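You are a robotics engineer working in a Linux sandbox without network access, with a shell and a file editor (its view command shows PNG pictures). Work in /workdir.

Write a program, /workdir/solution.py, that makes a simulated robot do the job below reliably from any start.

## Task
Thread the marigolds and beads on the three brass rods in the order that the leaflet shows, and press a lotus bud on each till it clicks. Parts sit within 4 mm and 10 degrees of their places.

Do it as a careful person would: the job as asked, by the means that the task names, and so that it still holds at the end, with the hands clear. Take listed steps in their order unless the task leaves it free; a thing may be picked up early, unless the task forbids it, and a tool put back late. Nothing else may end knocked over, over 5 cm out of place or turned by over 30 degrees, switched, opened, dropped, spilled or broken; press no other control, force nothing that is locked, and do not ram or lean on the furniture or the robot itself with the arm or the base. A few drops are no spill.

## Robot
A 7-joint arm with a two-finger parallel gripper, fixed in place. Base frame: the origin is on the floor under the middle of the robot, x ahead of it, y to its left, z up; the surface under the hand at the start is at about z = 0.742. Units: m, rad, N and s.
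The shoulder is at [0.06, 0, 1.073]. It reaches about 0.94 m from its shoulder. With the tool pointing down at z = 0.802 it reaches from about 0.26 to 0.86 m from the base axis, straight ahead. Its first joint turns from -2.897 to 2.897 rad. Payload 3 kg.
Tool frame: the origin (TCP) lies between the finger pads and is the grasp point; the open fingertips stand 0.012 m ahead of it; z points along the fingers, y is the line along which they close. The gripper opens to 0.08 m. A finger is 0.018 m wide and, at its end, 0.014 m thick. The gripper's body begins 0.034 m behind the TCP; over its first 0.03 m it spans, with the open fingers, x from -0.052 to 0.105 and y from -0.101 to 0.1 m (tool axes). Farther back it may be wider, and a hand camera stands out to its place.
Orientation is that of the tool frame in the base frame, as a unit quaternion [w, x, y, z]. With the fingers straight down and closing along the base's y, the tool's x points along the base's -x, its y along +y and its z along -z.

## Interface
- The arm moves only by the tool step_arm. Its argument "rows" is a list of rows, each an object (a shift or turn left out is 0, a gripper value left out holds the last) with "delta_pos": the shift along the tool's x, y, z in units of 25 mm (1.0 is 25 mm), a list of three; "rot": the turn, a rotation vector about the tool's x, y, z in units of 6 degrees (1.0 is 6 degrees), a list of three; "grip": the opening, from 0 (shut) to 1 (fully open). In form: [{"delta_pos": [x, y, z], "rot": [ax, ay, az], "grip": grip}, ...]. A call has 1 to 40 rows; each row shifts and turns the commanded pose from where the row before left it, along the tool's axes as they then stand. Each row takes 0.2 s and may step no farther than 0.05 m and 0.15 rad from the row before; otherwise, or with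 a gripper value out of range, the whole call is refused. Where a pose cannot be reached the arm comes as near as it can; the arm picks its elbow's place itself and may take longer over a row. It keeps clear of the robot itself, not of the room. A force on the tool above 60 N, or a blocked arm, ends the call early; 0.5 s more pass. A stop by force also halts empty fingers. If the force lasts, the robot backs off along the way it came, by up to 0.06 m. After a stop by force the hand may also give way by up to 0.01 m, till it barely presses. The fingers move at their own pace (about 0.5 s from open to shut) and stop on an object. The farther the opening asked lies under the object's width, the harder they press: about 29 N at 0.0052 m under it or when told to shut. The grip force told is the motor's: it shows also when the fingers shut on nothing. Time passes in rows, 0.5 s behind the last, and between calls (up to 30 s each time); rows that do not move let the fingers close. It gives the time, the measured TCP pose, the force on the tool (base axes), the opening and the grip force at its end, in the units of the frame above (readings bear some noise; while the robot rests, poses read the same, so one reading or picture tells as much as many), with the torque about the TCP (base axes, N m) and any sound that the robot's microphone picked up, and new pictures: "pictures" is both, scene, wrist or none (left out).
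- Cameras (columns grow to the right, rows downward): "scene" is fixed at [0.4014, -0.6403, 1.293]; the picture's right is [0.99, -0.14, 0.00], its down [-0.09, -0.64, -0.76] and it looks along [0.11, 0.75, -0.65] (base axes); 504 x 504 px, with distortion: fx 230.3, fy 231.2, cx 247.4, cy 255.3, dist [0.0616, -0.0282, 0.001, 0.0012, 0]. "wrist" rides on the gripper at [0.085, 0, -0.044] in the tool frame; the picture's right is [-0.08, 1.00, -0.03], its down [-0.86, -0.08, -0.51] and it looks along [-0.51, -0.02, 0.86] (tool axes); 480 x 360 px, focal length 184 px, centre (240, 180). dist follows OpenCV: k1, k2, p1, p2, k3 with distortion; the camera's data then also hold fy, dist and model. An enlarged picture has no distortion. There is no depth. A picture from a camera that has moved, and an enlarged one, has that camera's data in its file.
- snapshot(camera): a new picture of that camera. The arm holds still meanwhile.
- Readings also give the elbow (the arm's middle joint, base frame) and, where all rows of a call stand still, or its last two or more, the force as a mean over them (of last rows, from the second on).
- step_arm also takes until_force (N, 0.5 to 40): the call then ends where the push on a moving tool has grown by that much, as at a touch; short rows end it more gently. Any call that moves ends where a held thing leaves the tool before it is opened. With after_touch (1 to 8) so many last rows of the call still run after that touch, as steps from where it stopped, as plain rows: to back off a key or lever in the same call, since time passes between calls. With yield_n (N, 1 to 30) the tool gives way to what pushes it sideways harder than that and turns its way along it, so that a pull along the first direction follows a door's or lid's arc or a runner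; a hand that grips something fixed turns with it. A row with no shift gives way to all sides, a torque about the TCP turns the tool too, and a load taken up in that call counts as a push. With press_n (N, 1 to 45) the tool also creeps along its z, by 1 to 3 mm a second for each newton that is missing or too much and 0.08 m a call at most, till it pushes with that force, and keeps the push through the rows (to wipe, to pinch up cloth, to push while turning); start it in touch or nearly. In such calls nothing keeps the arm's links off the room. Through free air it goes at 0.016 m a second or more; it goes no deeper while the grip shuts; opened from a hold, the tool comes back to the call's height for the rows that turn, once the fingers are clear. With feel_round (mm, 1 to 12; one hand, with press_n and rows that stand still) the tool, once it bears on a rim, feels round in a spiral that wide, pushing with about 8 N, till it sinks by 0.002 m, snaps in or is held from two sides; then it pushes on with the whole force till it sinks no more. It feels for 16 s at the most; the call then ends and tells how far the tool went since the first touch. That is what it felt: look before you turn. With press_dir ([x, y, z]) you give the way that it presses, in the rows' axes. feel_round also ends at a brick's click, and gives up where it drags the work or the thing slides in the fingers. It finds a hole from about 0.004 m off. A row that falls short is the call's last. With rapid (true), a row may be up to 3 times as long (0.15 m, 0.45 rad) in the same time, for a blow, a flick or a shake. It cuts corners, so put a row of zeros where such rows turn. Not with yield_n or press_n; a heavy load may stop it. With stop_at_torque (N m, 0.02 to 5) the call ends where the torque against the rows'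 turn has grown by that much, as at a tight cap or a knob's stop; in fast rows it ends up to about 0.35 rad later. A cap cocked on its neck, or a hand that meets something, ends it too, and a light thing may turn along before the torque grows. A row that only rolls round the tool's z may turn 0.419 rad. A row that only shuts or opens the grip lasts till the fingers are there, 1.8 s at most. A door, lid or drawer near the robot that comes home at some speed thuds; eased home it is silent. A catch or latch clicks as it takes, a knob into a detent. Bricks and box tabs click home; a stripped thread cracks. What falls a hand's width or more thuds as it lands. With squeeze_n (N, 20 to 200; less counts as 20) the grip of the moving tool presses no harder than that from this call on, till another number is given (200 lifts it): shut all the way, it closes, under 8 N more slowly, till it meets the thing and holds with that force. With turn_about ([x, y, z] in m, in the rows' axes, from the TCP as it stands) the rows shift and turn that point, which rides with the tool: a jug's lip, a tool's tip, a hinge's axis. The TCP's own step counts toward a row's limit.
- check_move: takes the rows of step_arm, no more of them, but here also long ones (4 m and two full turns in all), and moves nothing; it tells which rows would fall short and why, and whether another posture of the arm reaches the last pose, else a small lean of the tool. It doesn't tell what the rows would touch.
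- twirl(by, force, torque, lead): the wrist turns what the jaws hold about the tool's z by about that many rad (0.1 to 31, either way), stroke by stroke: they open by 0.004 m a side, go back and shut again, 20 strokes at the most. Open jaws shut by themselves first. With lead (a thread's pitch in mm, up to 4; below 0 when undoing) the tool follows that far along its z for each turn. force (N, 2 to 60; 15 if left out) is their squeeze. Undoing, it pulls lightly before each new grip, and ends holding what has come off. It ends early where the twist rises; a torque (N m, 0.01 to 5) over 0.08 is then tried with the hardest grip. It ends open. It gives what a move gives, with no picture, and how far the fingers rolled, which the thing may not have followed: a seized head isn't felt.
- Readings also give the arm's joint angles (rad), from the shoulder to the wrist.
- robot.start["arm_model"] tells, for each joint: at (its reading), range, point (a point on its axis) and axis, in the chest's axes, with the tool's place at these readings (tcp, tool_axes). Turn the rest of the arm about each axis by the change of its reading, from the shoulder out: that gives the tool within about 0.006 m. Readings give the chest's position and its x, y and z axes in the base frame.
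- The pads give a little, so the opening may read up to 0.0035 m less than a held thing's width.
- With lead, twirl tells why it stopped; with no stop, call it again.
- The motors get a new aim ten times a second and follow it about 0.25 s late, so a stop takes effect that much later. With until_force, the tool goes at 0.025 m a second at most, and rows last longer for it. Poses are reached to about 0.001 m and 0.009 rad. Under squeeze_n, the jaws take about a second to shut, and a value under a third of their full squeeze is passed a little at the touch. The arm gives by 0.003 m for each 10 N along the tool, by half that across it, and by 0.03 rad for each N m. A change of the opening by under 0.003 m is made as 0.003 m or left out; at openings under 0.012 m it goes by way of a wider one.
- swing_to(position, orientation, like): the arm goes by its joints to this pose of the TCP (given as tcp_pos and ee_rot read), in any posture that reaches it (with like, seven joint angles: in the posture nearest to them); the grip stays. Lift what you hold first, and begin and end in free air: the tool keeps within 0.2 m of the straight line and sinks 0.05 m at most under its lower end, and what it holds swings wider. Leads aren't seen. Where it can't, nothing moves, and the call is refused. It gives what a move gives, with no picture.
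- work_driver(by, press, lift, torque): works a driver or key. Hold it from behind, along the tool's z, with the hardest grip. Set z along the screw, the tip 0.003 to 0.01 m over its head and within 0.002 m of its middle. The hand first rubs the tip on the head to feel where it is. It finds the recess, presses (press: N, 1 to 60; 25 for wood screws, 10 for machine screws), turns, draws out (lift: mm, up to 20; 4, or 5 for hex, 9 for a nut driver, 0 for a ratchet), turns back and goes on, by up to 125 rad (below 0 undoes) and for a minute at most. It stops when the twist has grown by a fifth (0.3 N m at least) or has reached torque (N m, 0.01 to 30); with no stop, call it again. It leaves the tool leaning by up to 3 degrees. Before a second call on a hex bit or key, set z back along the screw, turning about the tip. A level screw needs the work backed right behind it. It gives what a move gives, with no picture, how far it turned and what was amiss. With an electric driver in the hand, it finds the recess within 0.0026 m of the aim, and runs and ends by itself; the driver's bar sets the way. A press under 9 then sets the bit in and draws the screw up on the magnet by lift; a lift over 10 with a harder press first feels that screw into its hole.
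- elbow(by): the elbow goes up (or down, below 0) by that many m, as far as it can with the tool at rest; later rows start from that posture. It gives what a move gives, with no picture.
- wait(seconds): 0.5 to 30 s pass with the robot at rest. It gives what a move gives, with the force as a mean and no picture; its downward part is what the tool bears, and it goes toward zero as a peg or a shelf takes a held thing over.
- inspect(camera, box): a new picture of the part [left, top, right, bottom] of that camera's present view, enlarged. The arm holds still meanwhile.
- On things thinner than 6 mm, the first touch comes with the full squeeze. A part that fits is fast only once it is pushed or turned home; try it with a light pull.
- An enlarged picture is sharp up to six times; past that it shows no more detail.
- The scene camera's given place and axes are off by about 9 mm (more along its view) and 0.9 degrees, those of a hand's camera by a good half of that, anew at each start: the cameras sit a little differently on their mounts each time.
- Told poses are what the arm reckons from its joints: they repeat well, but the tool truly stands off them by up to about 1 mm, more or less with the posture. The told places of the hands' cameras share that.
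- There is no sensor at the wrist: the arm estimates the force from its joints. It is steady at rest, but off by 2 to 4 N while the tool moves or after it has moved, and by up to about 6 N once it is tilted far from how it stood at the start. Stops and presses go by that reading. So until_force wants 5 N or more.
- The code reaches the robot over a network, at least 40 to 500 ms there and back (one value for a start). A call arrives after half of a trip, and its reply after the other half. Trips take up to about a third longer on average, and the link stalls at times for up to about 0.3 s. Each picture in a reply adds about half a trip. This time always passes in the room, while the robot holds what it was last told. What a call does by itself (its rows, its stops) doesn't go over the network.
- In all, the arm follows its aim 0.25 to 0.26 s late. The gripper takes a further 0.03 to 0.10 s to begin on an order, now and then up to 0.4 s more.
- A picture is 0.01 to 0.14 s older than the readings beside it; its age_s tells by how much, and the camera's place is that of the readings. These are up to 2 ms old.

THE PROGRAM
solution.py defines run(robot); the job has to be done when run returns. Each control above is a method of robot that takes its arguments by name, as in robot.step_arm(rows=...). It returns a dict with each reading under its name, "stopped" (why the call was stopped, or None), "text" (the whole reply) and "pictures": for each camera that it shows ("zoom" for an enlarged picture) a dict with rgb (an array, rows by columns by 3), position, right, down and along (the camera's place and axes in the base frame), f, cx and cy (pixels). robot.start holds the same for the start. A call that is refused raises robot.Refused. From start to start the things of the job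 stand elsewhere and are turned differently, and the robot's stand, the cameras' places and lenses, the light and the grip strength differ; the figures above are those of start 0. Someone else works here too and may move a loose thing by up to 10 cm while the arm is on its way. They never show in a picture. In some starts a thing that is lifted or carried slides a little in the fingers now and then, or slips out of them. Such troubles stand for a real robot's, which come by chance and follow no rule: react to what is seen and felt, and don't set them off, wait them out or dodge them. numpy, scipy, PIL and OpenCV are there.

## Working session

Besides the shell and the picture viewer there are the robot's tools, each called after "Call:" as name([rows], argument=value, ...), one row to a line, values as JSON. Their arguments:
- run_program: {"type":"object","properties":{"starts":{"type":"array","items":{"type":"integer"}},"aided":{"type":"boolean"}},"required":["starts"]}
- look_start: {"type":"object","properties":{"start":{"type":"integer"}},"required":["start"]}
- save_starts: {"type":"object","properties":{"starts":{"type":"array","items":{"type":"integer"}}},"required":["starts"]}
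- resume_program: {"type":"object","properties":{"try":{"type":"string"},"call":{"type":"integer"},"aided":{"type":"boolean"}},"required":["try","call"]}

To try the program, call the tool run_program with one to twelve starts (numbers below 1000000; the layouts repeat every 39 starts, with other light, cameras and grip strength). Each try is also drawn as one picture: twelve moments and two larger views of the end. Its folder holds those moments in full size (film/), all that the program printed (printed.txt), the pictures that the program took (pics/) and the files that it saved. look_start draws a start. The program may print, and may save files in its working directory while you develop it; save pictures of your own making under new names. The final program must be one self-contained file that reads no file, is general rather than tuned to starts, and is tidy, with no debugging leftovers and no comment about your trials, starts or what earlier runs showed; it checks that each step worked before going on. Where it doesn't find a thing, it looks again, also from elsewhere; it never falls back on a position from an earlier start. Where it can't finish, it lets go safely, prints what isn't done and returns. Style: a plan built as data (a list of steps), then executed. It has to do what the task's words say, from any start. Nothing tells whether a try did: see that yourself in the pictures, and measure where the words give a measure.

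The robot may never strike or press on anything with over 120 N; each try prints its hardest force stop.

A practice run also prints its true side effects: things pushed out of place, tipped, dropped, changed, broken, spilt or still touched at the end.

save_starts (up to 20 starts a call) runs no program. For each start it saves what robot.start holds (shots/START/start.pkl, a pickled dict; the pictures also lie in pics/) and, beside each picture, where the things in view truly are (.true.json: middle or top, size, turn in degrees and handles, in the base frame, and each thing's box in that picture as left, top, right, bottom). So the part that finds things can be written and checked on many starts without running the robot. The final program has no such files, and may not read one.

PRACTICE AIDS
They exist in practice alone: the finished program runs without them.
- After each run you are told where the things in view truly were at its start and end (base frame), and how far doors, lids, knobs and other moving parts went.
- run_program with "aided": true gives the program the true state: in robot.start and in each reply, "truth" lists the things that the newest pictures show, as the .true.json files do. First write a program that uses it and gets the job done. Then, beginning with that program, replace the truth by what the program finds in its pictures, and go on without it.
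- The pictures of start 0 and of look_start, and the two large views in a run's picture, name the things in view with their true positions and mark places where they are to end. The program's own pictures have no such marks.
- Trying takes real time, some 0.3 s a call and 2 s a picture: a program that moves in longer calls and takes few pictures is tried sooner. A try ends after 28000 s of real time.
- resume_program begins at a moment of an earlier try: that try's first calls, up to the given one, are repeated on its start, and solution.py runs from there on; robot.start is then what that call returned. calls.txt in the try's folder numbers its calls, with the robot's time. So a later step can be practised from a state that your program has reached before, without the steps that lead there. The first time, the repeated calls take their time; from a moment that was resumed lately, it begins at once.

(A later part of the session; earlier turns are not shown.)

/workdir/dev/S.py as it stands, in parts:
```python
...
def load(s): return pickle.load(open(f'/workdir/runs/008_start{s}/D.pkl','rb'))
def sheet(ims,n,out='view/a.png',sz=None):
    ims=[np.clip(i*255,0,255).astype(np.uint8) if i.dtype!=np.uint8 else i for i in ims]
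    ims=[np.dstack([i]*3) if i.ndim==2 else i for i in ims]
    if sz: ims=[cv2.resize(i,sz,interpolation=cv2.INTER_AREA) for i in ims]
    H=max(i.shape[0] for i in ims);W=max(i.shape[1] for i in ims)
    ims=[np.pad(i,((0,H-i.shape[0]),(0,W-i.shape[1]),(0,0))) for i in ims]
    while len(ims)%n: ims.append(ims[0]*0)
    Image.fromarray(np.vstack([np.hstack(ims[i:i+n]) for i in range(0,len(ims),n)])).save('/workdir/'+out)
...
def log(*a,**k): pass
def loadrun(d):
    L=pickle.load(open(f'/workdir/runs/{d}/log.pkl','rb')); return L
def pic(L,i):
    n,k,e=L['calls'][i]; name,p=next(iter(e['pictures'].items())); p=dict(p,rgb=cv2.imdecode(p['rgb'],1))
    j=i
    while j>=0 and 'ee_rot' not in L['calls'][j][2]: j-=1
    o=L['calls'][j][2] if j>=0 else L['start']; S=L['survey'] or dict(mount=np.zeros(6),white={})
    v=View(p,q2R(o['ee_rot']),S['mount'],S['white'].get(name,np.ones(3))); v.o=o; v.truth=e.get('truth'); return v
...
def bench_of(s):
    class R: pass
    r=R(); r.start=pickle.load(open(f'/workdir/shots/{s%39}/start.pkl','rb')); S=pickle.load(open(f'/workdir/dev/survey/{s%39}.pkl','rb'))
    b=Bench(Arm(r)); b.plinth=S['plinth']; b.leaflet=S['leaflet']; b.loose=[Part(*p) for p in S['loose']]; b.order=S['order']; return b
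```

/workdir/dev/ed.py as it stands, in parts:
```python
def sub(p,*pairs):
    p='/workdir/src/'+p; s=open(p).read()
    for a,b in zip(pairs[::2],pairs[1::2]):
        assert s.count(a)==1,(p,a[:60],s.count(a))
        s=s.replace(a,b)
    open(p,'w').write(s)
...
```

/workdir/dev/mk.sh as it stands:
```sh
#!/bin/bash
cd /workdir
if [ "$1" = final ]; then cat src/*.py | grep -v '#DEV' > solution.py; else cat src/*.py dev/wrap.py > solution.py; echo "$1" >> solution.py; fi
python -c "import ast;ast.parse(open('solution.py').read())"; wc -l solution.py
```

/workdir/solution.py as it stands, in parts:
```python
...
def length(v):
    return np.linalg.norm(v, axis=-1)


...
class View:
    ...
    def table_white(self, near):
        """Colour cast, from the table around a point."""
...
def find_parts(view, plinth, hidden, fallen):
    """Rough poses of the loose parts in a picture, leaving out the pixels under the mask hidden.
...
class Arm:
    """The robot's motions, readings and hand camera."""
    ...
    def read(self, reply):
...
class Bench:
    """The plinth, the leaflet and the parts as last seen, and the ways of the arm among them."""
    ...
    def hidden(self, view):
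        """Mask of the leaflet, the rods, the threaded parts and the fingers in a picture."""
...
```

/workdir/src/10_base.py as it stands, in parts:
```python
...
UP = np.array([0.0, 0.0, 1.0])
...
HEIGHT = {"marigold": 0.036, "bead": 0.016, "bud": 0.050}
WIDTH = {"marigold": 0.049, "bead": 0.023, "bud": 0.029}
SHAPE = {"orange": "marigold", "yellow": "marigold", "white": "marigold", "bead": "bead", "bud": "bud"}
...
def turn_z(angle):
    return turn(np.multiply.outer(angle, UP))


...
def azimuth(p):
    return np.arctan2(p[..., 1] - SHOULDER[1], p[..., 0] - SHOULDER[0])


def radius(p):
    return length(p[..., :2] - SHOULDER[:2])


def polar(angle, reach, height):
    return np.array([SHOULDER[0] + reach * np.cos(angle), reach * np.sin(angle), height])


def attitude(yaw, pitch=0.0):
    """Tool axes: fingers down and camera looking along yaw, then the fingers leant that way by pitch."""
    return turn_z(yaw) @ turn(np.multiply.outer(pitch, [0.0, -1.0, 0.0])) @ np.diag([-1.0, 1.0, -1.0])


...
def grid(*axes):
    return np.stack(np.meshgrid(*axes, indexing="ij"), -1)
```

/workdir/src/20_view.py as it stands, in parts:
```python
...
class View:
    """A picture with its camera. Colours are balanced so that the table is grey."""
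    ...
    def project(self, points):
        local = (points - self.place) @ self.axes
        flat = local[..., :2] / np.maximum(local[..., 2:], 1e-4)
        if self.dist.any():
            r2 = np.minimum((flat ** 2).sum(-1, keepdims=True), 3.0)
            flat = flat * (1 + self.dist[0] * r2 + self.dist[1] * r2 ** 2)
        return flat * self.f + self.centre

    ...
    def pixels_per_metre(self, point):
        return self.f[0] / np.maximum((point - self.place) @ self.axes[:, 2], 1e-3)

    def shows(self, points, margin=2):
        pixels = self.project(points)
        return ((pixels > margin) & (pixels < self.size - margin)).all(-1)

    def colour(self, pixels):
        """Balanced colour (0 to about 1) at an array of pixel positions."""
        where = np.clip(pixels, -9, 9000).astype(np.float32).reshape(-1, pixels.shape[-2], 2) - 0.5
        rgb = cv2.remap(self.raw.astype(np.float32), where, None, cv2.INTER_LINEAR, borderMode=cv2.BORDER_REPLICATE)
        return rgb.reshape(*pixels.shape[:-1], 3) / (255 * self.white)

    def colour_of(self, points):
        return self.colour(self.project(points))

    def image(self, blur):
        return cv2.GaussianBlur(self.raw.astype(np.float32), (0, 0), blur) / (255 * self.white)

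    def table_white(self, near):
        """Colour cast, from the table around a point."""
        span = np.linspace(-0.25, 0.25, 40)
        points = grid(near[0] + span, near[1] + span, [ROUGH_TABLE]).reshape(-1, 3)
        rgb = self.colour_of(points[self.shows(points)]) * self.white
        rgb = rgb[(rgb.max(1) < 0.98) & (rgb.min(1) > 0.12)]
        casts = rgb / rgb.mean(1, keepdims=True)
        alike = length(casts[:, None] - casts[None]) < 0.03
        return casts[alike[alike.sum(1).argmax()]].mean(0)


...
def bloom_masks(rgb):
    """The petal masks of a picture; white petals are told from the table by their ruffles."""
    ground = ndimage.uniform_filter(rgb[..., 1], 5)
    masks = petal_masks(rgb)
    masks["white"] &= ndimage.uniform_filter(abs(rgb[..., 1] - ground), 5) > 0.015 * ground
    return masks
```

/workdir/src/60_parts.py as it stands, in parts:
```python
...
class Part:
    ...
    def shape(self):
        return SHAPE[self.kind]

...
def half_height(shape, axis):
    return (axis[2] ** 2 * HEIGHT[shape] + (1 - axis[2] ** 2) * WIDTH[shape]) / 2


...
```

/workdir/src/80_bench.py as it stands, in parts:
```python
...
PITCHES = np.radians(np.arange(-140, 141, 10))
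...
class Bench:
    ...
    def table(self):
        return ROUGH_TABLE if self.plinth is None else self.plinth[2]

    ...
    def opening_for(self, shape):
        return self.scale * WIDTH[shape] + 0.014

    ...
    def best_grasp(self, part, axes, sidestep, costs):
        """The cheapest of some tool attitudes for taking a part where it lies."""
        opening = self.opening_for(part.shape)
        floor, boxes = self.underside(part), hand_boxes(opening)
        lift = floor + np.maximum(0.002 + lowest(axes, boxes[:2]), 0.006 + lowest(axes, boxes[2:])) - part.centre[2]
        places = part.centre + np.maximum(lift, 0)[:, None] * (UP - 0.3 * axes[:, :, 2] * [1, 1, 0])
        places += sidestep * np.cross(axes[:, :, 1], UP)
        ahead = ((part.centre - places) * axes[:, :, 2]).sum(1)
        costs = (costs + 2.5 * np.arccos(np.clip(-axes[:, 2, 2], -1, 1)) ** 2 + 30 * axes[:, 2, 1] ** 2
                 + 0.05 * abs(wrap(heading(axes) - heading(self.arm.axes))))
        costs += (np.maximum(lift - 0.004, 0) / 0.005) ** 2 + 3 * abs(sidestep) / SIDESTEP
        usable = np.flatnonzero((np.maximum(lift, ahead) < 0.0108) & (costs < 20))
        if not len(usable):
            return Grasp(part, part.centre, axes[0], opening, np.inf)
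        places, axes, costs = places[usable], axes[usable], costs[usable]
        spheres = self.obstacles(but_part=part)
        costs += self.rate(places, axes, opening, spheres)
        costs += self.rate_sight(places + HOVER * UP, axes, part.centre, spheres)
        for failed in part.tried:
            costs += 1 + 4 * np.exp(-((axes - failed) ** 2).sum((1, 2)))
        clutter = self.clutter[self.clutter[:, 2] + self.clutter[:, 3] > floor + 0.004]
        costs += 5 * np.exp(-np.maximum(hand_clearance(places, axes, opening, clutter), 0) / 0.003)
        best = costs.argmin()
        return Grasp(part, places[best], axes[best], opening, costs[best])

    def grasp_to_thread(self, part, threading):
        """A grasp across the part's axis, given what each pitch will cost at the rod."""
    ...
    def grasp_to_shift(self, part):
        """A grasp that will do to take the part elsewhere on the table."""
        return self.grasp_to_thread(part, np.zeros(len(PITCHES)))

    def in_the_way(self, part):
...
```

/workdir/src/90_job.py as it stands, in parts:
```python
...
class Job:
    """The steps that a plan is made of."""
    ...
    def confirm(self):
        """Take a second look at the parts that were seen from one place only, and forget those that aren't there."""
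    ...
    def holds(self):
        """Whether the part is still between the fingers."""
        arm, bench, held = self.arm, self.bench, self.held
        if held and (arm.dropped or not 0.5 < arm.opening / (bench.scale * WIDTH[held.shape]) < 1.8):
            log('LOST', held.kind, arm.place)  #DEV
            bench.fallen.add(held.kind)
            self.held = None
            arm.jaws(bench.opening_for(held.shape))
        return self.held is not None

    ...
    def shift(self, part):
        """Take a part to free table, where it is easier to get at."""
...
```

Call:
save_starts(starts=[1020,1021,1022,1023,1024,1025,1026,1027,1028,1029,1030,1031,1032,1033,1034,1035,1036,1037,1038,1039])

```text
shots/1020: start.pkl, pics/000_scene.true.json, pics/000_wrist.true.json
shots/1021: start.pkl, pics/000_scene.true.json, pics/000_wrist.true.json
shots/1022: start.pkl, pics/000_scene.true.json, pics/000_wrist.true.json
shots/1023: start.pkl, pics/000_scene.true.json, pics/000_wrist.true.json
shots/1024: start.pkl, pics/000_scene.true.json, pics/000_wrist.true.json
shots/1025: start.pkl, pics/000_scene.true.json, pics/000_wrist.true.json
shots/1026: start.pkl, pics/000_scene.true.json, pics/000_wrist.true.json
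shots/1027: start.pkl, pics/000_scene.true.json, pics/000_wrist.true.json
shots/1028: start.pkl, pics/000_scene.true.json, pics/000_wrist.true.json
shots/1029: start.pkl, pics/000_scene.true.json, pics/000_wrist.true.json
shots/1030: start.pkl, pics/000_scene.true.json, pics/000_wrist.true.json
shots/1031: start.pkl, pics/000_scene.true.json, pics/000_wrist.true.json
shots/1032: start.pkl, pics/000_scene.true.json, pics/000_wrist.true.json
shots/1033: start.pkl, pics/000_scene.true.json, pics/000_wrist.true.json
shots/1034: start.pkl, pics/000_scene.true.json, pics/000_wrist.true.json
shots/1035: start.pkl, pics/000_scene.true.json, pics/000_wrist.true.json
shots/1036: start.pkl, pics/000_scene.true.json, pics/000_wrist.true.json
shots/1037: start.pkl, pics/000_scene.true.json, pics/000_wrist.true.json
shots/1038: start.pkl, pics/000_scene.true.json, pics/000_wrist.true.json
shots/1039: start.pkl, pics/000_scene.true.json, pics/000_wrist.true.json
```

Call:
save_starts(starts=[1040,1041,1042,1043,1044,1045,1046,1047,1048,1049,1050,1051,1052,1053,1054,1055,1056,1057,1058,1059])

```text
shots/1040: start.pkl, pics/000_scene.true.json, pics/000_wrist.true.json
shots/1041: start.pkl, pics/000_scene.true.json, pics/000_wrist.true.json
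shots/1042: start.pkl, pics/000_scene.true.json, pics/000_wrist.true.json
shots/1043: start.pkl, pics/000_scene.true.json, pics/000_wrist.true.json
shots/1044: start.pkl, pics/000_scene.true.json, pics/000_wrist.true.json
shots/1045: start.pkl, pics/000_scene.true.json, pics/000_wrist.true.json
shots/1046: start.pkl, pics/000_scene.true.json, pics/000_wrist.true.json
shots/1047: start.pkl, pics/000_scene.true.json, pics/000_wrist.true.json
shots/1048: start.pkl, pics/000_scene.true.json, pics/000_wrist.true.json
shots/1049: start.pkl, pics/000_scene.true.json, pics/000_wrist.true.json
shots/1050: start.pkl, pics/000_scene.true.json, pics/000_wrist.true.json
shots/1051: start.pkl, pics/000_scene.true.json, pics/000_wrist.true.json
shots/1052: start.pkl, pics/000_scene.true.json, pics/000_wrist.true.json
shots/1053: start.pkl, pics/000_scene.true.json, pics/000_wrist.true.json
shots/1054: start.pkl, pics/000_scene.true.json, pics/000_wrist.true.json
shots/1055: start.pkl, pics/000_scene.true.json, pics/000_wrist.true.json
shots/1056: start.pkl, pics/000_scene.true.json, pics/000_wrist.true.json
shots/1057: start.pkl, pics/000_scene.true.json, pics/000_wrist.true.json
shots/1058: start.pkl, pics/000_scene.true.json, pics/000_wrist.true.json
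shots/1059: start.pkl, pics/000_scene.true.json, pics/000_wrist.true.json
```

Call:
save_starts(starts=[1060,1061,1062,1063,1064,1065,1066,1067,1068,1069,1070,1071,1072,1073,1074,1075,1076,1077,1108,1147])

```text
shots/1060: start.pkl, pics/000_scene.true.json, pics/000_wrist.true.json
shots/1061: start.pkl, pics/000_scene.true.json, pics/000_wrist.true.json
shots/1062: start.pkl, pics/000_scene.true.json, pics/000_wrist.true.json
shots/1063: start.pkl, pics/000_scene.true.json, pics/000_wrist.true.json
shots/1064: start.pkl, pics/000_scene.true.json, pics/000_wrist.true.json
shots/1065: start.pkl, pics/000_scene.true.json, pics/000_wrist.true.json
shots/1066: start.pkl, pics/000_scene.true.json, pics/000_wrist.true.json
shots/1067: start.pkl, pics/000_scene.true.json, pics/000_wrist.true.json
shots/1068: start.pkl, pics/000_scene.true.json, pics/000_wrist.true.json
shots/1069: start.pkl, pics/000_scene.true.json, pics/000_wrist.true.json
shots/1070: start.pkl, pics/000_scene.true.json, pics/000_wrist.true.json
shots/1071: start.pkl, pics/000_scene.true.json, pics/000_wrist.true.json
shots/1072: start.pkl, pics/000_scene.true.json, pics/000_wrist.true.json
shots/1073: start.pkl, pics/000_scene.true.json, pics/000_wrist.true.json
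shots/1074: start.pkl, pics/000_scene.true.json, pics/000_wrist.true.json
shots/1075: start.pkl, pics/000_scene.true.json, pics/000_wrist.true.json
shots/1076: start.pkl, pics/000_scene.true.json, pics/000_wrist.true.json
shots/1077: start.pkl, pics/000_scene.true.json, pics/000_wrist.true.json
shots/1108: start.pkl, pics/000_scene.true.json, pics/000_wrist.true.json
shots/1147: start.pkl, pics/000_scene.true.json, pics/000_wrist.true.json
```

```bash
cd /workdir/dev && cat > expo3.py <<'E'
from S import *
from collections import defaultdict
D=defaultdict(list)
for d in glob.glob('/workdir/shots/*/start.pkl'):
    s=int(d.split('/')[-2]); S=pickle.load(open(d,'rb')); v=View(S['pictures']['wrist']); near=S['tcp_pos']
    span=np.linspace(-.2,.2,30); pts=grid(near[0]+span,near[1]+span,[.742]).reshape(-1,3); rgb=v.colour_of(pts[v.shows(pts)])
    D[s%39].append((s,int(255*np.percentile(rgb.mean(1),60))))
for k in sorted(D): print(k,' '.join(f'{s}:{b}' for s,b in sorted(D[k])))
E
python expo3.py
```

```text
0 0:120 1014:121 1053:116
1 1:191 1015:131 1054:135
2 2:121 1016:156 1055:129
3 3:145 1017:98 1056:144
4 4:98 1018:115 1057:136
5 5:132 1019:134 1058:114
6 6:144 1020:144 1059:116
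7 7:175 1021:126 1060:118
8 8:122 1022:155 1061:125
9 9:156 1023:95 1062:169
10 10:140 1024:166 1063:113
11 11:137 1025:138 1064:142
12 12:102 1026:134 1065:124
13 13:92 1027:163 1066:114
14 14:123 1028:146 1067:136
15 15:107 1029:149 1068:110
16 16:106 1030:131 1069:141 1108:132 1147:120
17 17:150 1031:152 1070:117
18 18:121 1032:124 1071:107
19 19:130 1033:141 1072:135
20 20:135 1034:179 1073:89
21 21:109 1035:95 1074:122
22 22:115 1036:150 1075:126
23 23:114 1037:190 1076:122
24 24:160 1038:158 1077:149
25 25:129 1000:124 1039:125
26 26:134 1001:177 1040:144
27 27:176 1002:171 1041:142
28 28:144 1003:127 1042:153
29 29:147 1004:156 1043:144
30 30:101 1005:125 1044:151
31 31:106 1006:174 1045:115
32 32:157 1007:122 1046:100
33 33:153 1008:121 1047:157
34 34:138 1009:141 1048:113
35 35:158 1010:130 1049:125
36 36:162 1011:116 1050:100
37 37:119 1012:160 1051:151
38 38:117 1013:114 1052:136
```

```bash
cd /workdir/dev && cat ed.py && cat > p1.py <<'E'
from ed import *
sub('20_view.py',
'''    def colour(self, pixels):
        """Balanced colour (0 to about 1) at an array of pixel positions."""
''','''    def balanced(self, rgb):
        """Raw colours brought to 0 to about 1 and freed of the cast; what is blown out stays white."""
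        return np.minimum(rgb / (255 * self.white), 1 / self.white.max())

    def colour(self, pixels):
        """Balanced colour at an array of pixel positions."""
''',
"return rgb.reshape(*pixels.shape[:-1], 3) / (255 * self.white)","return self.balanced(rgb.reshape(*pixels.shape[:-1], 3))",
"return cv2.GaussianBlur(self.raw.astype(np.float32), (0, 0), blur) / (255 * self.white)","return self.balanced(cv2.GaussianBlur(self.raw.astype(np.float32), (0, 0), blur))",
'''        rgb = rgb[(rgb.max(1) < 0.98) & (rgb.min(1) > 0.12)]
        casts = rgb / rgb.mean(1, keepdims=True)
''','''        rgb = rgb[(rgb.max(1) < 0.98) & (rgb.min(1) > np.maximum(0.12, 0.58 * rgb.max(1)))]
        casts = np.r_[rgb / rgb.mean(1, keepdims=True), np.ones((1, 3))]
''',
'''white petals are told from the table by their ruffles."""''','''white petals are told from the table by their ruffles or their glare."""''',
'''    masks["white"] &= ndimage.uniform_filter(abs(rgb[..., 1] - ground), 5) > 0.015 * ground
''','''    ruffled = ndimage.uniform_filter(abs(rgb[..., 1] - ground), 5) > 0.015 * ground
    masks["white"] &= ruffled | (ground > 0.82)
''')
E
python p1.py; ls u2*.py; sed -n 1,40p u28.py; cat wrap.py
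```

```text
def sub(p,*pairs):
    p='/workdir/src/'+p; s=open(p).read()
    for a,b in zip(pairs[::2],pairs[1::2]):
        assert s.count(a)==1,(p,a[:60],s.count(a))
        s=s.replace(a,b)
    open(p,'w').write(s)
def between(p,a,b,new):
    p='/workdir/src/'+p; s=open(p).read(); assert s.count(a)==1,(a,s.count(a)); i=s.index(a); j=s.index(b,i+1) if b else len(s)
    open(p,'w').write(s[:i]+new+s[j:])
u2.py
u20.py
u21.py
u22.py
u23.py
u24.py
u25.py
u26.py
u27.py
u28.py
from S import *
import os
for d in sorted(sum([glob.glob(f'../runs/{a}_start*') for a in sys.argv[1:]],[])):
    d=os.path.basename(d); L=loadrun(d); prev=None; pos=None; last=-99; pl=L['survey']['plinth']; init=[np.array(c) for k,c,a in L['survey']['loose']]; told=set()
    lines=[l for l in open(f'../runs/{d}/log.txt')]
    for l in lines:
        if 'GONE' in l and int(l.split()[0])<1300:
            c=int(l.split()[0]); m=[x for x in lines if int(x.split()[0])<c and 'measure' in x and ' 0.005 ' in x][-1]
            was=np.array(eval(m[m.index('['):m.index(']')+1])); kind=m.split()[3]
            T=[t for t in L['calls'][c-1][2]['truth'] if t['name'] in('silk marigold','gilt bead','lotus bud') and SHAPE[kind] in t['name'] and min(length(t['centre']-q) for q in init)>.015 and length((t['centre']-was)[:2])<.13]
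            for t in T[:1]:
                loc=lambda p:((p-pl[:3])@turn_z(pl[3]))[:2].round(3)
                print(d,c,c-int(m.split()[0]),kind,loc(was),'->',loc(np.array(t['centre'])),round(length(t['centre']-was),3),'r',radius(was).round(2),radius(np.array(t['centre'])).round(2),'tilt',t['tilt'],'dz',round(t['centre'][2]-was[2],3))


import pickle as _pk, traceback as _tb
np.set_printoptions(precision=3, suppress=True, linewidth=200, legacy='1.25')
_L=[]; _T=[]; _S={'truth':[], 'clock':0, 'all':[]}
def log(*a, ask=None):
    s=' '.join(str(x.round(4 if abs(x).max()<1.2 else 1).tolist()) if isinstance(x,np.ndarray) and x.size else str(x) for x in a)
    if ask is not None:
        c=[t for t in _S['truth'] if ask.shape in t['name'] and 'board' not in t['name'] and 'leaf' not in t['name']]
        if c:
            t=min(c,key=lambda t:length(ask.centre-t['centre'])); s+=' ERR %s tilt %s'%(((ask.centre-t['centre'])*1000).round(1).tolist(),t['tilt'])
    _T.append('%d %.0fs %s'%(len(_L),_S['clock'],s))
class _Spy:
    def __init__(s,r): s.r=r; s.start=r.start; s.Refused=r.Refused
    def __getattr__(s,n):
        def f(**k):
            try: o=getattr(s.r,n)(**k)
            except s.r.Refused as e: log('REFUSED',n,e); raise
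            e={a:b for a,b in o.items() if a not in('pictures','text')}
            e['pictures']={c:dict(p,rgb=cv2.imencode('.png',np.asarray(p['rgb']))[1]) for c,p in (o.get('pictures') or {}).items()}
            _L.append((n,k,e)); _S['clock']=o.get('clock',_S['clock'])
            if e['pictures']: _S['truth']=o.get('truth',[])
            h=[l for l in o['text'].split('\n') if 'heard' in l]
            if o.get('stopped') or h: log('!',n,(o.get('stopped') or '')[:110],h)
            return o
        return f
_survey=Job.survey
def _sv(job):
    _S['job']=job; b=job.bench; _survey(job)
    if 'survey' not in _S: _S['survey']=dict(plinth=b.plinth.copy(),leaflet=b.leaflet,loose=[(p.kind,p.centre,p.axis) for p in b.loose],mount=job.arm.mount,white=job.arm.white,order=job.order)
Job.survey=_sv
_assembly=assembly
def assembly(order): return PLAN(_assembly(order))
PLAN=lambda p:p
_run=run
def run(robot):
    try: _run(_Spy(robot))
    except Exception: print(_tb.format_exc()[-700:]); log('CRASH',_tb.format_exc())
    finally:
        st={a:b for a,b in robot.start.items() if a!='pictures'}
        _pk.dump(dict(calls=_L,start=st,survey=_S.get('survey')),open('log.pkl','wb')); open('log.txt','w').write('\n'.join(_T)+'\n')
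```

```bash
cd /workdir/dev && cat > r1.py <<'E'
from S import *
from multiprocessing import Pool
import os
OLD={}; exec(compile(open('/workdir/solution.py').read().split('import pickle as _pk')[0],'old','exec'),OLD)
def one(n):
    L=loadrun(n); S=L['survey']
    if not S: return n,None
    class R: pass
    r=R(); r.start=pickle.load(open('/workdir/shots/0/start.pkl','rb')); b=Bench(Arm(r)); b.plinth=S['plinth']; b.leaflet=S['leaflet']
    end=[int(l.split()[0]) for l in open(f'/workdir/runs/{n}/log.txt') if ' survey {' in l][0]; beg=[int(l.split()[0]) for l in open(f'/workdir/runs/{n}/log.txt') if "('survey" in l][0]
    res=[]; W={}
    for i,(c,k,e) in enumerate(L['calls'][:end]):
        if not e['pictures'] or 'scene' in e['pictures']: continue
        nm=next(iter(e['pictures']))
        if nm not in W: v=pic(L,i); v.white=np.ones(3); W[nm]=v.table_white(v.o['tcp_pos'])
        if i<beg: continue
        v=pic(L,i); b.arm.read(dict(v.o,text='')); h=b.hidden(v)
        vo=copy(v); vo.__class__=OLD['View']
        a=OLD['find_parts'](vo,b.plinth,h,set()); v.white=W[nm]; c=find_parts(v,b.plinth,h,set())
        ok=lambda p:any(k==p.kind and length(q-p.centre)<.02 for k,q,_ in S['loose'])
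        for A,B,s in((a,c,'-'),(c,a,'+')):
            res+=[f"{s}{p.kind}{'' if ok(p) else '?'+str(p.centre[:2].round(2))}" for p in A if not any(q.kind==p.kind and length(q.centre-p.centre)<.01 for q in B)]
    return n,[round(float(abs(W[k]-S['white'][k]).max()),2) for k in W],res
N=[d.split('/')[-2] for d in sorted(glob.glob('/workdir/runs/0[12][0-9]_start*/log.pkl')) if int(d.split('/')[-2][:3]) in (18,19,20,23,24)]
with Pool(os.cpu_count()) as p:
    for r in p.imap(one,N):
        if r[1] and (r[2] or max(r[1])>0): print(*r)
E
time python r1.py
```

```text
019_start68 [0.0, 0.0] ['+bud?[0.41 0.97]']
019_start71 [0.0, 0.0] ['+white?[0.48 0.83]']
023_start123 [0.0, 0.0] ['+white?[0.78 0.37]']
024_start133 [0.27, 0.0] ['+white?[0.57 0.16]', '+white?[0.57 0.16]', '+white?[0.57 0.16]', '+white?[0.57 0.16]', '+white?[0.56 0.16]', '+white?[0.56 0.16]', '+white?[0.57 0.16]', '+bud?[ 0.6  -0.47]', '+bud?[ 0.6  -0.47]']
real	5m22.128s
user	10m19.481s
sys	0m5.933s
```

```bash
cd /workdir/dev && python - <<'E'
from ed import *
sub('20_view.py','ruffled | (ground > 0.82)','ruffled | (ground > max(0.8, 0.97 * rgb.max()))')
E
cat > r2.py <<'E'
from S import *
ims=[]
for n,P in (('019_start71',[.48,.83]),('023_start123',[.78,.37]),('024_start133',[.57,.16])):
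    L=loadrun(n); S=L['survey']; P=np.append(P,S['plinth'][2]+.022)
    class R: pass
    r=R(); r.start=pickle.load(open('/workdir/shots/0/start.pkl','rb')); b=Bench(Arm(r)); b.plinth=S['plinth']; b.leaflet=S['leaflet']
    end=[int(l.split()[0]) for l in open(f'/workdir/runs/{n}/log.txt') if ' survey {' in l][0]; beg=[int(l.split()[0]) for l in open(f'/workdir/runs/{n}/log.txt') if "('survey" in l][0]
    k=0
    for i in range(beg,end):
        if L['calls'][i][0]=='inspect':
            v=pic(L,i)
            if v.shows(P,20):
                b.arm.read(dict(v.o,text='')); F=find_parts(v,b.plinth,b.hidden(v),{'white'}); print(n,i,[(p.kind,p.centre[:2].round(2)) for p in F if p.kind=='white'])
                r_=int(.06*v.pixels_per_metre(P)); k+=1
                if k<3: ims.append(cv2.resize(cv2.getRectSubPix(v.raw,(2*r_,2*r_),tuple(v.project(P))),(200,200)))
sheet(ims,6)
E
python r2.py
```

```text
019_start71 37 []
023_start123 37 []
023_start123 59 []
024_start133 42 [('white', array([0.57, 0.16]))]
024_start133 43 [('white', array([0.57, 0.16]))]
024_start133 46 [('white', array([0.57, 0.16]))]
024_start133 47 [('white', array([0.57, 0.16]))]
024_start133 71 []
024_start133 74 [('white', array([0.56, 0.16]))]
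024_start133 77 [('white', array([0.56, 0.16]))]
024_start133 85 [('white', array([0.57, 0.16]))]
```

View /workdir/view/a.png

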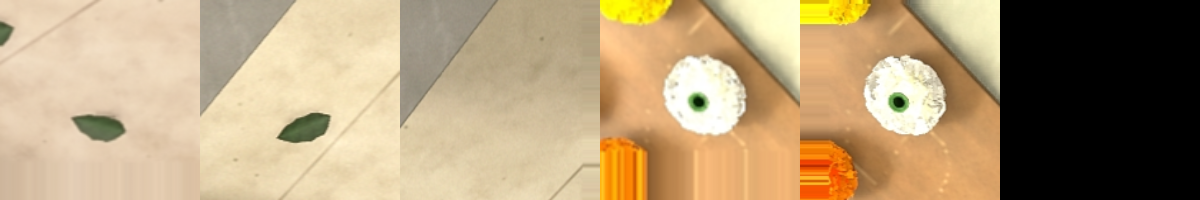

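```bash
cd /workdir/dev && cat > r3.py <<'E'
from S import *
b=bench_of(134); b.loose=[]
print(b.plinth)
for kind,axes in (('bead',[UP]),('orange',[UP]),('bud',[UP]+[turn_z(a)[:,0] for a in np.radians([0,45,90,135,180])])):
    for ax in axes:
        out=[]
        for r in (.82,.84,.86,.87,.88,.89,.9,.91):
            p=Part(kind,polar(-.9,r,b.table+b.scale*half_height(SHAPE[kind],ax)),turn_z(-.9)@ax)
            out.append(f"{r}:{b.grasp_to_shift(p).cost:.0f}")
        print(kind,ax.round(1),*out)
E
time python r3.py
```

```text
[0.5121 0.3372 0.7367 0.646  0.9856]
bead [0. 0. 1.] 0.82:2 0.84:2 0.86:3 0.87:4 0.88:6 0.89:7 0.9:inf 0.91:inf
orange [0. 0. 1.] 0.82:1 0.84:1 0.86:3 0.87:4 0.88:5 0.89:7 0.9:inf 0.91:inf
bud [0. 0. 1.] 0.82:1 0.84:1 0.86:2 0.87:3 0.88:5 0.89:6 0.9:inf 0.91:inf
bud [1. 0. 0.] 0.82:1 0.84:1 0.86:3 0.87:4 0.88:5 0.89:6 0.9:inf 0.91:inf
bud [0.7 0.7 0. ] 0.82:1 0.84:2 0.86:5 0.87:7 0.88:inf 0.89:inf 0.9:inf 0.91:inf
bud [0. 1. 0.] 0.82:3 0.84:6 0.86:inf 0.87:inf 0.88:inf 0.89:inf 0.9:inf 0.91:inf
bud [-0.7  0.7  0. ] 0.82:2 0.84:3 0.86:5 0.87:6 0.88:12 0.89:inf 0.9:inf 0.91:inf
bud [-1.  0.  0.] 0.82:1 0.84:1 0.86:3 0.87:4 0.88:5 0.89:6 0.9:inf 0.91:inf
real	0m27.441s
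user	0m34.054s
sys	0m3.535s
```

```bash
cd /workdir/dev && cat > r4.py <<'E'
from S import *
R=[];A=[]
for s in range(39):
    try: b=bench_of(s)
    except Exception as e: print(s,'none'); continue
    for p in b.loose:
        A.append((round(float(radius(p.centre)),3),s,p.kind))
        if p.kind=='bud' and p.axis[2]<.5: R.append((round(float(radius(p.centre)),3),s,int(np.degrees(np.arccos(abs((p.axis@turn_z(azimuth(p.centre)))[0]))))))
print(len(R),sorted(R)[::-1][:20]); print(len(A),sorted(A)[::-1][:14]); print(sorted(A)[:10])
E
python r4.py; python u28.py 018 019 020 023 024 2>&1 | tail -3; grep -c GONE ../runs/0{18,19,20,23,24}_*/log.txt | grep -vc ':0'
```

```text
38 [(0.859, 15, 37), (0.854, 17, 25), (0.848, 6, 58), (0.833, 32, 34), (0.825, 11, 21), (0.803, 31, 4), (0.803, 14, 8), (0.776, 37, 51), (0.774, 27, 55), (0.764, 4, 59), (0.751, 20, 34), (0.748, 33, 24), (0.737, 23, 57), (0.733, 21, 34), (0.732, 2, 6), (0.73, 7, 77), (0.718, 16, 40), (0.711, 0, 82), (0.681, 25, 32), (0.66, 35, 60)]
587 [(0.946, 6, 'bead'), (0.903, 6, 'bead'), (0.88, 2, 'bead'), (0.878, 14, 'bead'), (0.877, 21, 'yellow'), (0.869, 26, 'bead'), (0.867, 27, 'bead'), (0.866, 14, 'bead'), (0.865, 9, 'bead'), (0.864, 38, 'yellow'), (0.859, 15, 'bud'), (0.854, 17, 'bud'), (0.848, 6, 'bud'), (0.847, 26, 'orange')]
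[(0.274, 0, 'orange'), (0.291, 11, 'orange'), (0.328, 3, 'bud'), (0.337, 8, 'yellow'), (0.347, 6, 'orange'), (0.36, 13, 'yellow'), (0.362, 13, 'bead'), (0.363, 11, 'yellow'), (0.369, 22, 'yellow'), (0.375, 8, 'bead')]
    T=[t for t in L['calls'][c-1][2]['truth'] if t['name'] in('silk marigold','gilt bead','lotus bud') and SHAPE[kind] in t['name'] and min(length(t['centre']-q) for q in init)>.015 and length((t['centre']-was)[:2])<.13]
                  ~~~~~~~~~~~~~~~~~~^^^^^^^^^
KeyError: 'truth'
8
```

```bash
cd /workdir/dev && python - <<'E'
from ed import *
sub('80_bench.py',
'''        opening = self.opening_for(part.shape)
        floor, boxes''','''        endwise = abs(axes[0, :, 1] @ part.axis) > 0.7
        opening = self.opening_for(part.shape) + endwise * self.scale * (HEIGHT[part.shape] - WIDTH[part.shape])
        floor, boxes''',
'''        """A grasp that will do to take the part elsewhere on the table."""
        return self.grasp_to_thread(part, np.zeros(len(PITCHES)))
''','''        """A grasp that will do to take the part elsewhere on the table; if need be, a lying bud by its ends."""
        grasp = self.grasp_to_thread(part, np.zeros(len(PITCHES)))
        if np.isinf(grasp.cost) and part.kind == "bud" and part.axis[2] < 0.5:
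            across = np.arctan2(part.axis[0], -part.axis[1]) + np.array([0, np.pi])
            return self.best_grasp(part, attitude(*grid(across, PITCHES / 2).reshape(-1, 2).T), 0, 4)
        return grasp
''')
E
python r3.py | grep bud; cat res.py; cd ..; cat > dev/force_end.txt <<'E'
_g=Bench.grasp_to_thread; _far=[]
def _g2(b,part,threading):
    g=_g(b,part,threading)
    if part.kind=='bud' and part.axis[2]<.5 and radius(part.centre)>.69: g.cost=np.inf
    return g
Bench.grasp_to_thread=_g2
def _mr(job):
    for p in [p for p in job.bench.loose if p.kind=='bud' and p.axis[2]<.5 and radius(p.centre)>.69]: job.shift(p)
    job.confirm(); log('LOOSE',[(p.kind,p.centre,p.axis) for p in job.bench.loose if p.kind=='bud'])
Job.make_room=_mr
PLAN=lambda p:[]
E
dev/mk.sh "$(cat dev/force_end.txt)"
```

```text
bud [0. 0. 1.] 0.82:1 0.84:1 0.86:2 0.87:3 0.88:5 0.89:6 0.9:inf 0.91:inf
bud [1. 0. 0.] 0.82:1 0.84:1 0.86:3 0.87:4 0.88:5 0.89:6 0.9:inf 0.91:inf
bud [0.7 0.7 0. ] 0.82:1 0.84:2 0.86:5 0.87:7 0.88:inf 0.89:inf 0.9:inf 0.91:inf
bud [0. 1. 0.] 0.82:3 0.84:6 0.86:7 0.87:8 0.88:9 0.89:inf 0.9:inf 0.91:inf
bud [-0.7  0.7  0. ] 0.82:2 0.84:3 0.86:5 0.87:6 0.88:12 0.89:inf 0.9:inf 0.91:inf
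bud [-1.  0.  0.] 0.82:1 0.84:1 0.86:3 0.87:4 0.88:5 0.89:6 0.9:inf 0.91:inf
"""python dev/res.py RUNDIR NDONE [extra code]: dev build that resumes with NDONE steps of the assembly done"""
import sys,subprocess; sys.path.insert(0,'dev')
from S import *
S_=loadrun(sys.argv[1])['survey']; n=int(sys.argv[2])
code=f'''
def _run(robot):
    robot.start=dict(robot.start); robot.start.update(robot.snapshot(camera="wrist"))
    robot.start.setdefault("arm_model",{ {k:np.array(v).tolist() for k,v in loadrun(sys.argv[1])['start']['arm_model'].items()} }); robot.start.setdefault("chest position",{list(loadrun(sys.argv[1])['start']['chest position'])})
    job=Job(robot); b=job.bench; job.order={S_['order']}; b.plinth=np.array({S_['plinth'].tolist()}); b.leaflet=np.array({S_['leaflet'].tolist()})
    job.arm.mount=np.array({S_['mount'].tolist()}); job.arm.white={{k:np.array(v) for k,v in { {k:v.tolist() for k,v in S_['white'].items()} }.items()}}
    plan=assembly(job.order)
    for st in plan[:{n}]: b.stacks[st[-1]].append(st[1] if st[0]=="thread" else "bud")
    job.follow_plinth(); job.survey()
    {sys.argv[3] if len(sys.argv)>3 else "pass"}
    print(carry_out(job,plan[{n}:]),job.doubts); job.stand_clear()
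'''
subprocess.run(['dev/mk.sh',code])
1765 solution.py
```

Call:
run_program(starts=[0,7,6], aided=true)

```text
start 0: the program ran to its end; ended at 102 s after 103 calls; force stops 0; side effects: none; picture: runs/029_start0/film.png
truly, at the start (base frame, m): spire plinth middle [0.552, -0.134, 0.845], turned -110.0 degrees; silk marigold middle [0.557, 0.258, 0.77], turned -10.0 degrees; gilt bead middle [0.615, -0.237, 0.751], turned -135.0 degrees; silk marigold middle [0.685, 0.371, 0.762], turned 23.0 degrees; gilt bead middle [0.702, -0.438, 0.751], turned -59.0 degrees; silk marigold middle [0.635, 0.136, 0.77], turned -136.0 degrees; gilt bead middle [0.509, -0.446, 0.759], turned 91.0 degrees; silk marigold middle [0.553, 0.151, 0.77], turned -40.0 degrees; gilt bead middle [0.489, -0.365, 0.759], turned -27.0 degrees; silk marigold middle [0.335, 0.003, 0.762], turned -8.0 degrees; silk marigold middle [0.608, 0.062, 0.77], turned -166.0 degrees; gilt bead middle [0.472, -0.33, 0.759], turned -164.0 degrees; silk marigold middle [0.537, 0.085, 0.77], turned -109.0 degrees; lotus bud middle [0.56, -0.381, 0.778], turned -83.0 degrees; lotus bud middle [0.545, -0.46, 0.778], turned -46.0 degrees; lotus bud middle [0.625, -0.432, 0.758], turned 47.0 degrees
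truly, at the end (base frame, m): spire plinth middle [0.552, -0.134, 0.845], turned -110.0 degrees; silk marigold middle [0.557, 0.258, 0.77], turned -10.0 degrees; gilt bead middle [0.615, -0.237, 0.751], turned -135.0 degrees; silk marigold middle [0.685, 0.371, 0.762], turned 23.0 degrees; gilt bead middle [0.702, -0.438, 0.751], turned -59.0 degrees; silk marigold middle [0.635, 0.136, 0.77], turned -136.0 degrees; gilt bead middle [0.509, -0.446, 0.759], turned 91.0 degrees; silk marigold middle [0.553, 0.151, 0.77], turned -40.0 degrees; gilt bead middle [0.489, -0.365, 0.759], turned -27.0 degrees; silk marigold middle [0.335, 0.003, 0.762], turned -8.0 degrees; silk marigold middle [0.608, 0.062, 0.77], turned -166.0 degrees; gilt bead middle [0.472, -0.33, 0.759], turned -164.0 degrees; silk marigold middle [0.537, 0.085, 0.77], turned -109.0 degrees; lotus bud middle [0.56, -0.381, 0.778], turned -83.0 degrees; lotus bud middle [0.545, -0.46, 0.778], turned -46.0 degrees; lotus bud middle [0.332, -0.426, 0.758], turned -63.0 degrees
All three rods are threaded and capped.

start 7: the program ran to its end; ended at 103 s after 89 calls; force stops 0; side effects: none; picture: runs/029_start7/film.png
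truly, at the start (base frame, m): spire plinth middle [0.443, -0.302, 0.842], turned -122.0 degrees; silk marigold middle [0.522, -0.027, 0.768], turned -25.0 degrees; gilt bead middle [0.5, -0.634, 0.749], turned 20.0 degrees; silk marigold middle [0.582, 0.13, 0.768], turned 48.0 degrees; gilt bead middle [0.291, -0.662, 0.749], turned 4.0 degrees; silk marigold middle [0.479, -0.104, 0.768], turned 44.0 degrees; gilt bead middle [0.352, -0.603, 0.757], turned 76.0 degrees; silk marigold middle [0.589, -0.079, 0.768], turned -36.0 degrees; gilt bead middle [0.379, -0.519, 0.757], turned 76.0 degrees; silk marigold middle [0.768, -0.056, 0.76], turned 127.0 degrees; silk marigold middle [0.548, -0.149, 0.768], turned -50.0 degrees; gilt bead middle [0.595, -0.337, 0.749], turned 129.0 degrees; silk marigold middle [0.605, -0.264, 0.76], turned 50.0 degrees; lotus bud middle [0.444, -0.525, 0.775], turned 49.0 degrees; lotus bud middle [0.411, -0.609, 0.775], turned 29.0 degrees; lotus bud middle [0.556, -0.536, 0.756], turned -145.0 degrees
truly, at the end (base frame, m): spire plinth middle [0.443, -0.302, 0.842], turned -122.0 degrees; silk marigold middle [0.522, -0.027, 0.768], turned -25.0 degrees; gilt bead middle [0.5, -0.634, 0.749], turned 20.0 degrees; silk marigold middle [0.582, 0.13, 0.768], turned 48.0 degrees; gilt bead middle [0.291, -0.662, 0.749], turned 4.0 degrees; silk marigold middle [0.479, -0.104, 0.768], turned 44.0 degrees; gilt bead middle [0.352, -0.603, 0.757], turned 76.0 degrees; silk marigold middle [0.589, -0.079, 0.768], turned -36.0 degrees; gilt bead middle [0.379, -0.519, 0.757], turned 76.0 degrees; silk marigold middle [0.768, -0.056, 0.76], turned 127.0 degrees; silk marigold middle [0.548, -0.149, 0.768], turned -50.0 degrees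; gilt bead middle [0.595, -0.337, 0.749], turned 129.0 degrees; silk marigold middle [0.605, -0.264, 0.76], turned 50.0 degrees; lotus bud middle [0.444, -0.525, 0.775], turned 49.0 degrees; lotus bud middle [0.411, -0.609, 0.775], turned 29.0 degrees; lotus bud middle [0.201, -0.483, 0.756], turned -85.0 degrees
All three rods are threaded and capped.

start 6: the program ran to its end; ended at 83 s after 82 calls; force stops 0; side effects: none; picture: runs/029_start6/film.png
truly, at the start (base frame, m): spire plinth middle [0.514, -0.246, 0.85], turned -106.0 degrees; silk marigold middle [0.537, 0.05, 0.774], turned 175.0 degrees; gilt bead middle [0.548, -0.638, 0.756], turned -115.0 degrees; silk marigold middle [0.656, 0.203, 0.774], turned 25.0 degrees; gilt bead middle [0.613, -0.479, 0.756], turned -100.0 degrees; silk marigold middle [0.628, 0.046, 0.774], turned 178.0 degrees; gilt bead middle [0.447, -0.528, 0.764], turned 90.0 degrees; silk marigold middle [0.511, -0.041, 0.774], turned -157.0 degrees; gilt bead middle [0.422, -0.48, 0.764], turned -61.0 degrees; silk marigold middle [0.407, -0.009, 0.767], turned -28.0 degrees; silk marigold middle [0.575, -0.064, 0.774], turned -33.0 degrees; gilt bead middle [0.399, -0.324, 0.756], turned 152.0 degrees; silk marigold middle [0.459, 0.239, 0.767], turned 75.0 degrees; lotus bud middle [0.491, -0.473, 0.783], turned -52.0 degrees; lotus bud middle [0.473, -0.561, 0.783], turned -168.0 degrees; lotus bud middle [0.502, -0.72, 0.763], turned -173.0 degrees
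truly, at the end (base frame, m): spire plinth middle [0.514, -0.246, 0.85], turned -106.0 degrees; silk marigold middle [0.537, 0.05, 0.774], turned 175.0 degrees; gilt bead middle [0.548, -0.638, 0.756], turned -115.0 degrees; silk marigold middle [0.656, 0.203, 0.774], turned 25.0 degrees; gilt bead middle [0.613, -0.479, 0.756], turned -100.0 degrees; gilt bead middle [0.447, -0.528, 0.764], turned 90.0 degrees; silk marigold middle [0.511, -0.041, 0.774], turned -157.0 degrees; gilt bead middle [0.422, -0.48, 0.764], turned -61.0 degrees; silk marigold middle [0.407, -0.009, 0.767], turned -28.0 degrees; silk marigold middle [0.575, -0.064, 0.774], turned -33.0 degrees; gilt bead middle [0.399, -0.324, 0.756], turned 152.0 degrees; silk marigold middle [0.459, 0.239, 0.767], turned 75.0 degrees; lotus bud middle [0.491, -0.473, 0.783], turned -52.0 degrees; lotus bud middle [0.473, -0.561, 0.783], turned -168.0 degrees; lotus bud middle [0.276, -0.446, 0.763], turned 127.0 degrees; bead board middle [0.46, -0.515, 0.751], turned -97.0 degrees
All three rods are threaded and capped.
```

```bash
cd /workdir && for s in 0 7 6; do sed -n '/SHIFT/,$p' runs/029_start$s/log.txt | cut -c1-170 | grep -v LOOSE; echo; done; dev/mk.sh
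```

```text
82 70s SHIFT bud [0.6242, -0.4299, 0.7618]
84 73s measure bud 0.005 0.65 [0.6241, -0.4312, 0.7578] [-0.6905, -0.7233, 0.0085] ERR [-0.9, 0.8, -0.2] tilt 90
84 73s grasp 12.8 [-6.0, -15.0] 0.71
88 78s measure bud 0.007 0.8 [0.6241, -0.4308, 0.7584] [-0.6839, -0.7293, -0.0202] ERR [-0.9, 1.2, 0.4] tilt 90
91 81s measure bud 0.004 0.8 [0.6238, -0.4306, 0.7589] [-0.6763, -0.736, -0.0296] ERR [-1.2, 1.4, 0.9] tilt 90
92 82s closed in [-0.0496, -0.4701, -0.0685]
94 85s lifted 0.0531 [0.2167, 0.0, 0.4233] [-0.0202, -0.9994, 0.028]
100 96s ! step_arm stopped in row 6: the force on the tool changed by as much as was asked; the commanded pose now lies on the ro []

68 68s SHIFT bud [0.553, -0.538, 0.7611]
70 70s measure bud 0.005 0.53 [0.5542, -0.5385, 0.7571] [0.8224, 0.5686, -0.0193] ERR [-1.8, -2.5, 1.1] tilt 90
70 70s grasp 4.6 [-8.0, -0.0] 0.731
74 76s measure bud 0.007 0.77 [0.555, -0.5361, 0.7557] [0.8284, 0.559, -0.035] ERR [-1.0, -0.1, -0.3] tilt 90
77 79s measure bud 0.004 0.69 [0.5552, -0.5364, 0.7556] [0.8288, 0.559, -0.0257] ERR [-0.8, -0.4, -0.4] tilt 90
78 81s closed in [0.1573, 0.3248, -0.3516]
80 83s lifted 0.0521 [-0.1793, -0.0, -0.3501] [-0.0124, 0.9996, 0.0241]
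86 98s ! step_arm stopped in row 6: the force on the tool changed by as much as was asked; the commanded pose now lies on the ro []

61 48s SHIFT bud [0.5014, -0.7166, 0.765]
63 54s measure bud 0.005 0.53 [0.502, -0.7191, 0.761] [0.9877, 0.156, -0.0127] ERR [-0.0, 0.9, -2.0] tilt 90
63 54s grasp 9.1 [157.0, -20.0] 0.844
67 59s measure bud 0.007 0.86 [0.5015, -0.7201, 0.7621] [0.9907, 0.1313, -0.0353] ERR [-0.5, -0.1, -0.9] tilt 90
70 62s measure bud 0.004 0.77 [0.5018, -0.7203, 0.7627] [0.9911, 0.1305, -0.0264] ERR [-0.2, -0.3, -0.3] tilt 90
71 63s closed in [0.0463, -0.1361, -0.7426]
73 66s lifted 0.0535 [-0.0384, 0.0, -0.1134] [0.0154, -0.9994, 0.0318]
79 78s ! step_arm stopped in row 6: the force on the tool changed by as much as was asked; the commanded pose now lies on the ro []

1755 solution.py
```

```bash
cd /workdir && sed -i 's/WIDTH\[held.shape\]) < 1.8)/WIDTH[held.shape]) < 1.9)/' src/90_job.py && dev/mk.sh && grep -n '< 1.9' solution.py
```

```text
1755 solution.py
1379:        if held and (arm.dropped or not 0.5 < arm.opening / (bench.scale * WIDTH[held.shape]) < 1.9):
```

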